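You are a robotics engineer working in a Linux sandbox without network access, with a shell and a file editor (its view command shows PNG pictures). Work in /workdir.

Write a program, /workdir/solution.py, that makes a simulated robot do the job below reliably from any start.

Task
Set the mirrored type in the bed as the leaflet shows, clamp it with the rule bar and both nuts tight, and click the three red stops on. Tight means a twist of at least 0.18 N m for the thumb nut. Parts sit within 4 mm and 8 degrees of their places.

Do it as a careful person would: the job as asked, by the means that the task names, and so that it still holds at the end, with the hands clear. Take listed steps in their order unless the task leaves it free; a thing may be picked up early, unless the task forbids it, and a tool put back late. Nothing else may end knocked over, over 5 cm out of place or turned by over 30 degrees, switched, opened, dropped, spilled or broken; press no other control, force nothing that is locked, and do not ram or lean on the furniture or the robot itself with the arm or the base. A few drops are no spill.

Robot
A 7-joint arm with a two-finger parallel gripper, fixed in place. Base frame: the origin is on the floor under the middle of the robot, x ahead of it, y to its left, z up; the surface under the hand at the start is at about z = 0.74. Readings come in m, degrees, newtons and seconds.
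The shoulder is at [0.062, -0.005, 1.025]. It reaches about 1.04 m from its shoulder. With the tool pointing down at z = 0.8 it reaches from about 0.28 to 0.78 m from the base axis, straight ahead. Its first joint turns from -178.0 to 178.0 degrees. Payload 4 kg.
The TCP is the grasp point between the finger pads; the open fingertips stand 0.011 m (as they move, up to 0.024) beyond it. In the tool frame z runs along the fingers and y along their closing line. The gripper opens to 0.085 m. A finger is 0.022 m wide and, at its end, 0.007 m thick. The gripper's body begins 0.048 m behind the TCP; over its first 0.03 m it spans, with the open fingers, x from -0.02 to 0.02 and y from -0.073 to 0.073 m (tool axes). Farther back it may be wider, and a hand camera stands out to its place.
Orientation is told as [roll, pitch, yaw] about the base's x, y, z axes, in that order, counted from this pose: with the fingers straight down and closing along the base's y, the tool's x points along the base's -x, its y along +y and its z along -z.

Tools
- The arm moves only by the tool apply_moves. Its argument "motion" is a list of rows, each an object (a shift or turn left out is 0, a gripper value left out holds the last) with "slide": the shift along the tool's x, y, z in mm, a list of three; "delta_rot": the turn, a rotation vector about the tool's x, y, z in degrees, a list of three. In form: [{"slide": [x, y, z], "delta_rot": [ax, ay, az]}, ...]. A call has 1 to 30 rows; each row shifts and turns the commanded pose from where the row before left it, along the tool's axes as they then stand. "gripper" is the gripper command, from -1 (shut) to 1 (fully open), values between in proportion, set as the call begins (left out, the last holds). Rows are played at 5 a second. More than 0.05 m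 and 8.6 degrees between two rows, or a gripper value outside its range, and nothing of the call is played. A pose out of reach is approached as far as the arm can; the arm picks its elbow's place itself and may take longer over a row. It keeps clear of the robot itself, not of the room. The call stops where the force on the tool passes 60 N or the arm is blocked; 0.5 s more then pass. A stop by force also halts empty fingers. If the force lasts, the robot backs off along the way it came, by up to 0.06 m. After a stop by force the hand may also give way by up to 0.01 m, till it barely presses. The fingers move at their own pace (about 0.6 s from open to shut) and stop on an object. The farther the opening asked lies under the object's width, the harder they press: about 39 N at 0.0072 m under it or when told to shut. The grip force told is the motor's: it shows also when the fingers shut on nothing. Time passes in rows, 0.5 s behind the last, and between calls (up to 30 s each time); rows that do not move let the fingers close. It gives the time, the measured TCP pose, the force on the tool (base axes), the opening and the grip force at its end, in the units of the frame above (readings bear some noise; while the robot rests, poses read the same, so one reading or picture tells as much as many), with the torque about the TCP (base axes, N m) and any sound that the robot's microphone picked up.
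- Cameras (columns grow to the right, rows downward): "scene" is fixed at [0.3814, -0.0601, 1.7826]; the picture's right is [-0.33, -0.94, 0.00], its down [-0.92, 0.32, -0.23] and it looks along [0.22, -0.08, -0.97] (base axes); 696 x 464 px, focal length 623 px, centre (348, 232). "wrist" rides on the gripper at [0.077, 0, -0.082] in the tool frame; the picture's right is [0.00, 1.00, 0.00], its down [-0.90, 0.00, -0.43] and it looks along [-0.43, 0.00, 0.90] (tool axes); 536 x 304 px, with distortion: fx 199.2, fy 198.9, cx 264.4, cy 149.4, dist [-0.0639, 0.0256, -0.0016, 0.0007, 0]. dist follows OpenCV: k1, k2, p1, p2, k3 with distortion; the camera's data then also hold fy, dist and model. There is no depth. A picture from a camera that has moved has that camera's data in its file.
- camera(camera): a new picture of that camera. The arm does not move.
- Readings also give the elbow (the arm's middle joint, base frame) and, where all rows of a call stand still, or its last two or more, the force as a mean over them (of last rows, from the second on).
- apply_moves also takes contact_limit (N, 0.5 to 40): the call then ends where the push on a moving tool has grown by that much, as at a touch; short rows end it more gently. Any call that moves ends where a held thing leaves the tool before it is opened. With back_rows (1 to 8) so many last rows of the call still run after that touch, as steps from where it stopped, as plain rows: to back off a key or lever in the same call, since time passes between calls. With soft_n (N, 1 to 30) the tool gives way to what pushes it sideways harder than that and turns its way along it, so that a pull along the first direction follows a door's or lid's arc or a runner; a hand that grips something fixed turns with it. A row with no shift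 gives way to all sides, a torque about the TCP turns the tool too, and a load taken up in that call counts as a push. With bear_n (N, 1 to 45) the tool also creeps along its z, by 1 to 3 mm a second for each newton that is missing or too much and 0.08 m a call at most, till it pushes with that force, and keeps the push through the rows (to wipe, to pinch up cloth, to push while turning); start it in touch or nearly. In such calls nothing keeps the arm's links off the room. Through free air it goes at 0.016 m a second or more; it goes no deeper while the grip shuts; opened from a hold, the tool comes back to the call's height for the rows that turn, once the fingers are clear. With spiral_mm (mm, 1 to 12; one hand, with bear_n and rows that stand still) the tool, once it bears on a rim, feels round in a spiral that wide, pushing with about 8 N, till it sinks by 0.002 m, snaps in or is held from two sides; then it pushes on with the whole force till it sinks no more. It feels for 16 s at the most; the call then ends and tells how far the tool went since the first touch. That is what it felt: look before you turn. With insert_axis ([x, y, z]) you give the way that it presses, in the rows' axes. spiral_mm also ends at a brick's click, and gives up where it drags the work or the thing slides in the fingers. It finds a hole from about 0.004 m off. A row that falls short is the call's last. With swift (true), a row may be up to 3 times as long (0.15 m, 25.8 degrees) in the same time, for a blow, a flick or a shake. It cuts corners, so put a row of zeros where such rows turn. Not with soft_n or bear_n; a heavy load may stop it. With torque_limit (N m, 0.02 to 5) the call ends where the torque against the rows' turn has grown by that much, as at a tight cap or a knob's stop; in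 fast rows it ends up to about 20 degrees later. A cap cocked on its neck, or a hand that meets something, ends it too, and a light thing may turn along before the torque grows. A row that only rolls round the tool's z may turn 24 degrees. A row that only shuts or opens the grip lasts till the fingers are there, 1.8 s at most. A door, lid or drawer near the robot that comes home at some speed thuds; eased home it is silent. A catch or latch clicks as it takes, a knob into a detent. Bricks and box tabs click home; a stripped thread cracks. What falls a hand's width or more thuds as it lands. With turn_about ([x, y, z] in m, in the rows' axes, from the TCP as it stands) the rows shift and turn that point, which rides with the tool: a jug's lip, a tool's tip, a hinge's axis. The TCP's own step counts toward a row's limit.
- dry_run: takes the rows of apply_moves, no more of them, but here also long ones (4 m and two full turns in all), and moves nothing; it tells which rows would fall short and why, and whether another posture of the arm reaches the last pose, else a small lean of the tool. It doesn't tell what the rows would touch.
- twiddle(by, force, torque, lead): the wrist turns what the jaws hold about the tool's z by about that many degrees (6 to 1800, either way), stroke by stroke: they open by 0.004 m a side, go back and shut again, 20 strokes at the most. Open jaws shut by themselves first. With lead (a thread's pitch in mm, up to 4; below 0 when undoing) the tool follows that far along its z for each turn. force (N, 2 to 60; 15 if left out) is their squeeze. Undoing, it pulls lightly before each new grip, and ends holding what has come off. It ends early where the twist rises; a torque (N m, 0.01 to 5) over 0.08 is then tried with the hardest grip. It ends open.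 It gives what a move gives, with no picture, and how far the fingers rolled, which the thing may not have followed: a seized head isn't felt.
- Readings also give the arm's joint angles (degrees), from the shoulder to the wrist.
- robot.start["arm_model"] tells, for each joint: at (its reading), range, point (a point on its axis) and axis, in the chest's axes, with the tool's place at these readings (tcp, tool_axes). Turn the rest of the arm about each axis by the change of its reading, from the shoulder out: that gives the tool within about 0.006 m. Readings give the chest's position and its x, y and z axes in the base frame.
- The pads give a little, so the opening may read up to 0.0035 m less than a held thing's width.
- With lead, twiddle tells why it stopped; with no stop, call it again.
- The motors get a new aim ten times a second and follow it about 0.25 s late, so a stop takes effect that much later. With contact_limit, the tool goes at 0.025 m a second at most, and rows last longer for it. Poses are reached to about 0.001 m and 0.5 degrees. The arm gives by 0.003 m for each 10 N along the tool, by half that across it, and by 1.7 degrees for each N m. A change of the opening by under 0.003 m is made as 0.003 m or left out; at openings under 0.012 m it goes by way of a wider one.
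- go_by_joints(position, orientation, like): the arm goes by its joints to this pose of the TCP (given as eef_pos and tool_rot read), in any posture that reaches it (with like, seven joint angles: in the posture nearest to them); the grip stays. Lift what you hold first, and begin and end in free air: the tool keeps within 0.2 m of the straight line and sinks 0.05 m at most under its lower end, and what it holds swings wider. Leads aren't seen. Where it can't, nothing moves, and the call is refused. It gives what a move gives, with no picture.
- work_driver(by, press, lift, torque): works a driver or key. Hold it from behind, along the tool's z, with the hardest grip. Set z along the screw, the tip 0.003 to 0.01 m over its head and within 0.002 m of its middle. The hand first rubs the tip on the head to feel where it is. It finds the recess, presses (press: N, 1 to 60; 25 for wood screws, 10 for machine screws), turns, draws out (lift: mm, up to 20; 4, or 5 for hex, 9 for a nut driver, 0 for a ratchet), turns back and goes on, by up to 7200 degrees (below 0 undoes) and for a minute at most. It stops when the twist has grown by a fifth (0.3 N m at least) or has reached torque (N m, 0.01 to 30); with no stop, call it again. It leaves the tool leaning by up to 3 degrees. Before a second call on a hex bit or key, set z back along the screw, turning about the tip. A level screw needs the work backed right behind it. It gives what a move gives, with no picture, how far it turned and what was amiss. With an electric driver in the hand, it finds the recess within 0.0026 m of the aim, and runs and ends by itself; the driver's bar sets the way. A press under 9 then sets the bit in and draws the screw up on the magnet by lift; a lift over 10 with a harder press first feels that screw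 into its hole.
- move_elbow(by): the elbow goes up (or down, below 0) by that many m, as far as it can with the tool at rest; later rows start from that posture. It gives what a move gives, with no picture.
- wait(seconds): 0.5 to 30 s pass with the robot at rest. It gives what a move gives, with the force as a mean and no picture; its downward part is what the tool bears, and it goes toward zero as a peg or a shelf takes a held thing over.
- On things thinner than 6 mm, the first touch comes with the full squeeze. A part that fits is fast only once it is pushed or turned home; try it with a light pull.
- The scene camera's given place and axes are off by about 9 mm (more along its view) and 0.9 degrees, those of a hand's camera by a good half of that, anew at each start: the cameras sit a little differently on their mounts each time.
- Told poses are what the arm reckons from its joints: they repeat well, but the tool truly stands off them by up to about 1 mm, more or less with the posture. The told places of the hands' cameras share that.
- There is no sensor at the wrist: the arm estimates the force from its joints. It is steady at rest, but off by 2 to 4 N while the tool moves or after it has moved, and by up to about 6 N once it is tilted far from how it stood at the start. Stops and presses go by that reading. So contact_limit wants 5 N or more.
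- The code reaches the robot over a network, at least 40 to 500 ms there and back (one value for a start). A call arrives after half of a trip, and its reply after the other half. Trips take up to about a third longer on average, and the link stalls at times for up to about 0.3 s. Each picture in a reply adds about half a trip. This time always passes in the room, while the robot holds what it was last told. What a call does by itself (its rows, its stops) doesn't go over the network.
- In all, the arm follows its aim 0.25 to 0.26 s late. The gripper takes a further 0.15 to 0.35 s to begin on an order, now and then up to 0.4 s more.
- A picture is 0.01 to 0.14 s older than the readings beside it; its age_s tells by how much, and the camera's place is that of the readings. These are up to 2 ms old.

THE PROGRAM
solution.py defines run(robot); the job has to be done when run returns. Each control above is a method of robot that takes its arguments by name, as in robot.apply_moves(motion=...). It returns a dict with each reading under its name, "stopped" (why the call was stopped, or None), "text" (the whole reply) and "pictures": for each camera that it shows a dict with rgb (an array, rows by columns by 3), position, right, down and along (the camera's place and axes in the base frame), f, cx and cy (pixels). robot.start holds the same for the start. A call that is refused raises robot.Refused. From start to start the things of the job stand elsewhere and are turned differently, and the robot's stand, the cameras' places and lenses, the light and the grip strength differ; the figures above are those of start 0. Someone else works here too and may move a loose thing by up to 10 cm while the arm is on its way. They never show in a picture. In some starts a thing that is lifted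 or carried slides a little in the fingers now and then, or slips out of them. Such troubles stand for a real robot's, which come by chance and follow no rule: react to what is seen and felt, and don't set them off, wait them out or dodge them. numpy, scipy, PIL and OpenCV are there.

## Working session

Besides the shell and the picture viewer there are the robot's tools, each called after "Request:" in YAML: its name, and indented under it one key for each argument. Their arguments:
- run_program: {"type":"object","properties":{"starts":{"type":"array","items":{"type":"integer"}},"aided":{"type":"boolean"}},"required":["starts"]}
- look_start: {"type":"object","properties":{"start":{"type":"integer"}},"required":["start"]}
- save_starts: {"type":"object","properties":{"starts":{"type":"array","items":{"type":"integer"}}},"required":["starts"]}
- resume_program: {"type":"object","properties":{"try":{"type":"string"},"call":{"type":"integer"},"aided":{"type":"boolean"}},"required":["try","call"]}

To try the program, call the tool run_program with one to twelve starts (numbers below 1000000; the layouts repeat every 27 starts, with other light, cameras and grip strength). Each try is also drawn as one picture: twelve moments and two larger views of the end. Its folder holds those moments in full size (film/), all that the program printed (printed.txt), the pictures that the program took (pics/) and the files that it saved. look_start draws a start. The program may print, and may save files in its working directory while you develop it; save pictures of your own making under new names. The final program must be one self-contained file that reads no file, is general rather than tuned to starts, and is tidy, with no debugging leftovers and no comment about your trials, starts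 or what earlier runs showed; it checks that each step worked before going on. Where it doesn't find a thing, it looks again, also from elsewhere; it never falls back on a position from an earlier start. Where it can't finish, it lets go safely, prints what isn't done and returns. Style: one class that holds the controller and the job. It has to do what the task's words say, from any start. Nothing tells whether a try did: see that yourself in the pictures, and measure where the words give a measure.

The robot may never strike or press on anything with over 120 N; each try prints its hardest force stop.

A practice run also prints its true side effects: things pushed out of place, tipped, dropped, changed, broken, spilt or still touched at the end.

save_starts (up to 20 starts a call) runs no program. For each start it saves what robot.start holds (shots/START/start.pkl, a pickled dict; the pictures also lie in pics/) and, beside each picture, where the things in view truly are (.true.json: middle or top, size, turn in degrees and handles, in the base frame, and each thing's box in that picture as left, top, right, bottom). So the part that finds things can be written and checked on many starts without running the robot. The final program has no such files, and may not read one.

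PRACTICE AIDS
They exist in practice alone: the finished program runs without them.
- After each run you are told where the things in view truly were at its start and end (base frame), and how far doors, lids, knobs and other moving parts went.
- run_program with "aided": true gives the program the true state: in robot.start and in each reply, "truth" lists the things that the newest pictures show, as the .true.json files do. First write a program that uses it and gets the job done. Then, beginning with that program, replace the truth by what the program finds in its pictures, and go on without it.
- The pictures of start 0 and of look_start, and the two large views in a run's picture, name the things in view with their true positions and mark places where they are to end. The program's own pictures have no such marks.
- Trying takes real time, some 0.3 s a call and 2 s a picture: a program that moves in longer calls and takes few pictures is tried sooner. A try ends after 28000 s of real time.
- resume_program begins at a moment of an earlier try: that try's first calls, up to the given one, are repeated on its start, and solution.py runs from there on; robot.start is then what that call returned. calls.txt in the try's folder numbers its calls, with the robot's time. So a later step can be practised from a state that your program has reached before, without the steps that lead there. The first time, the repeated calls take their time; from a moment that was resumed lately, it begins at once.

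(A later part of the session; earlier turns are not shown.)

View /workdir/dev/a.png

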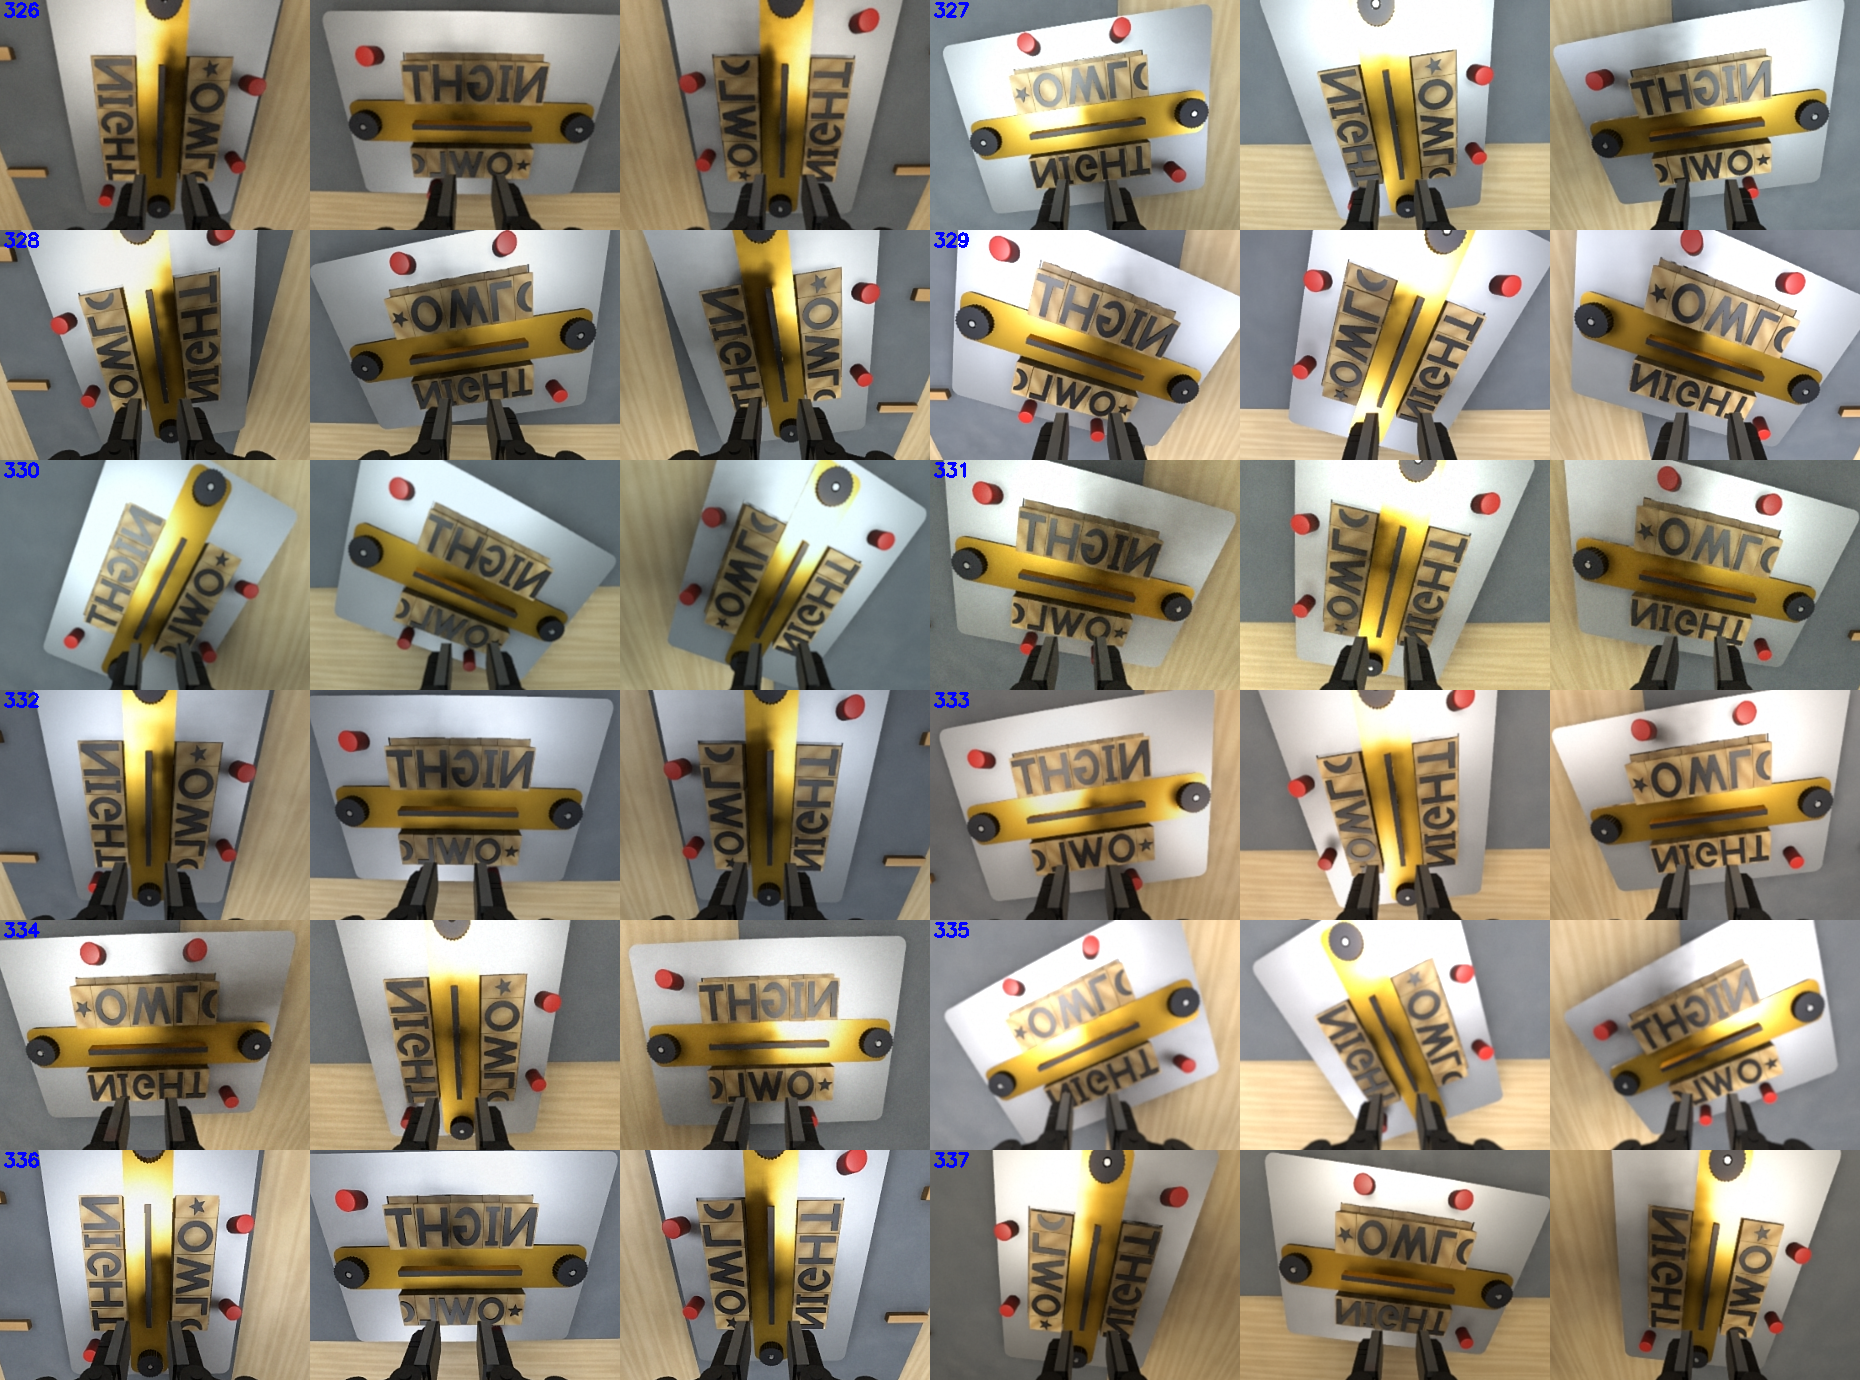

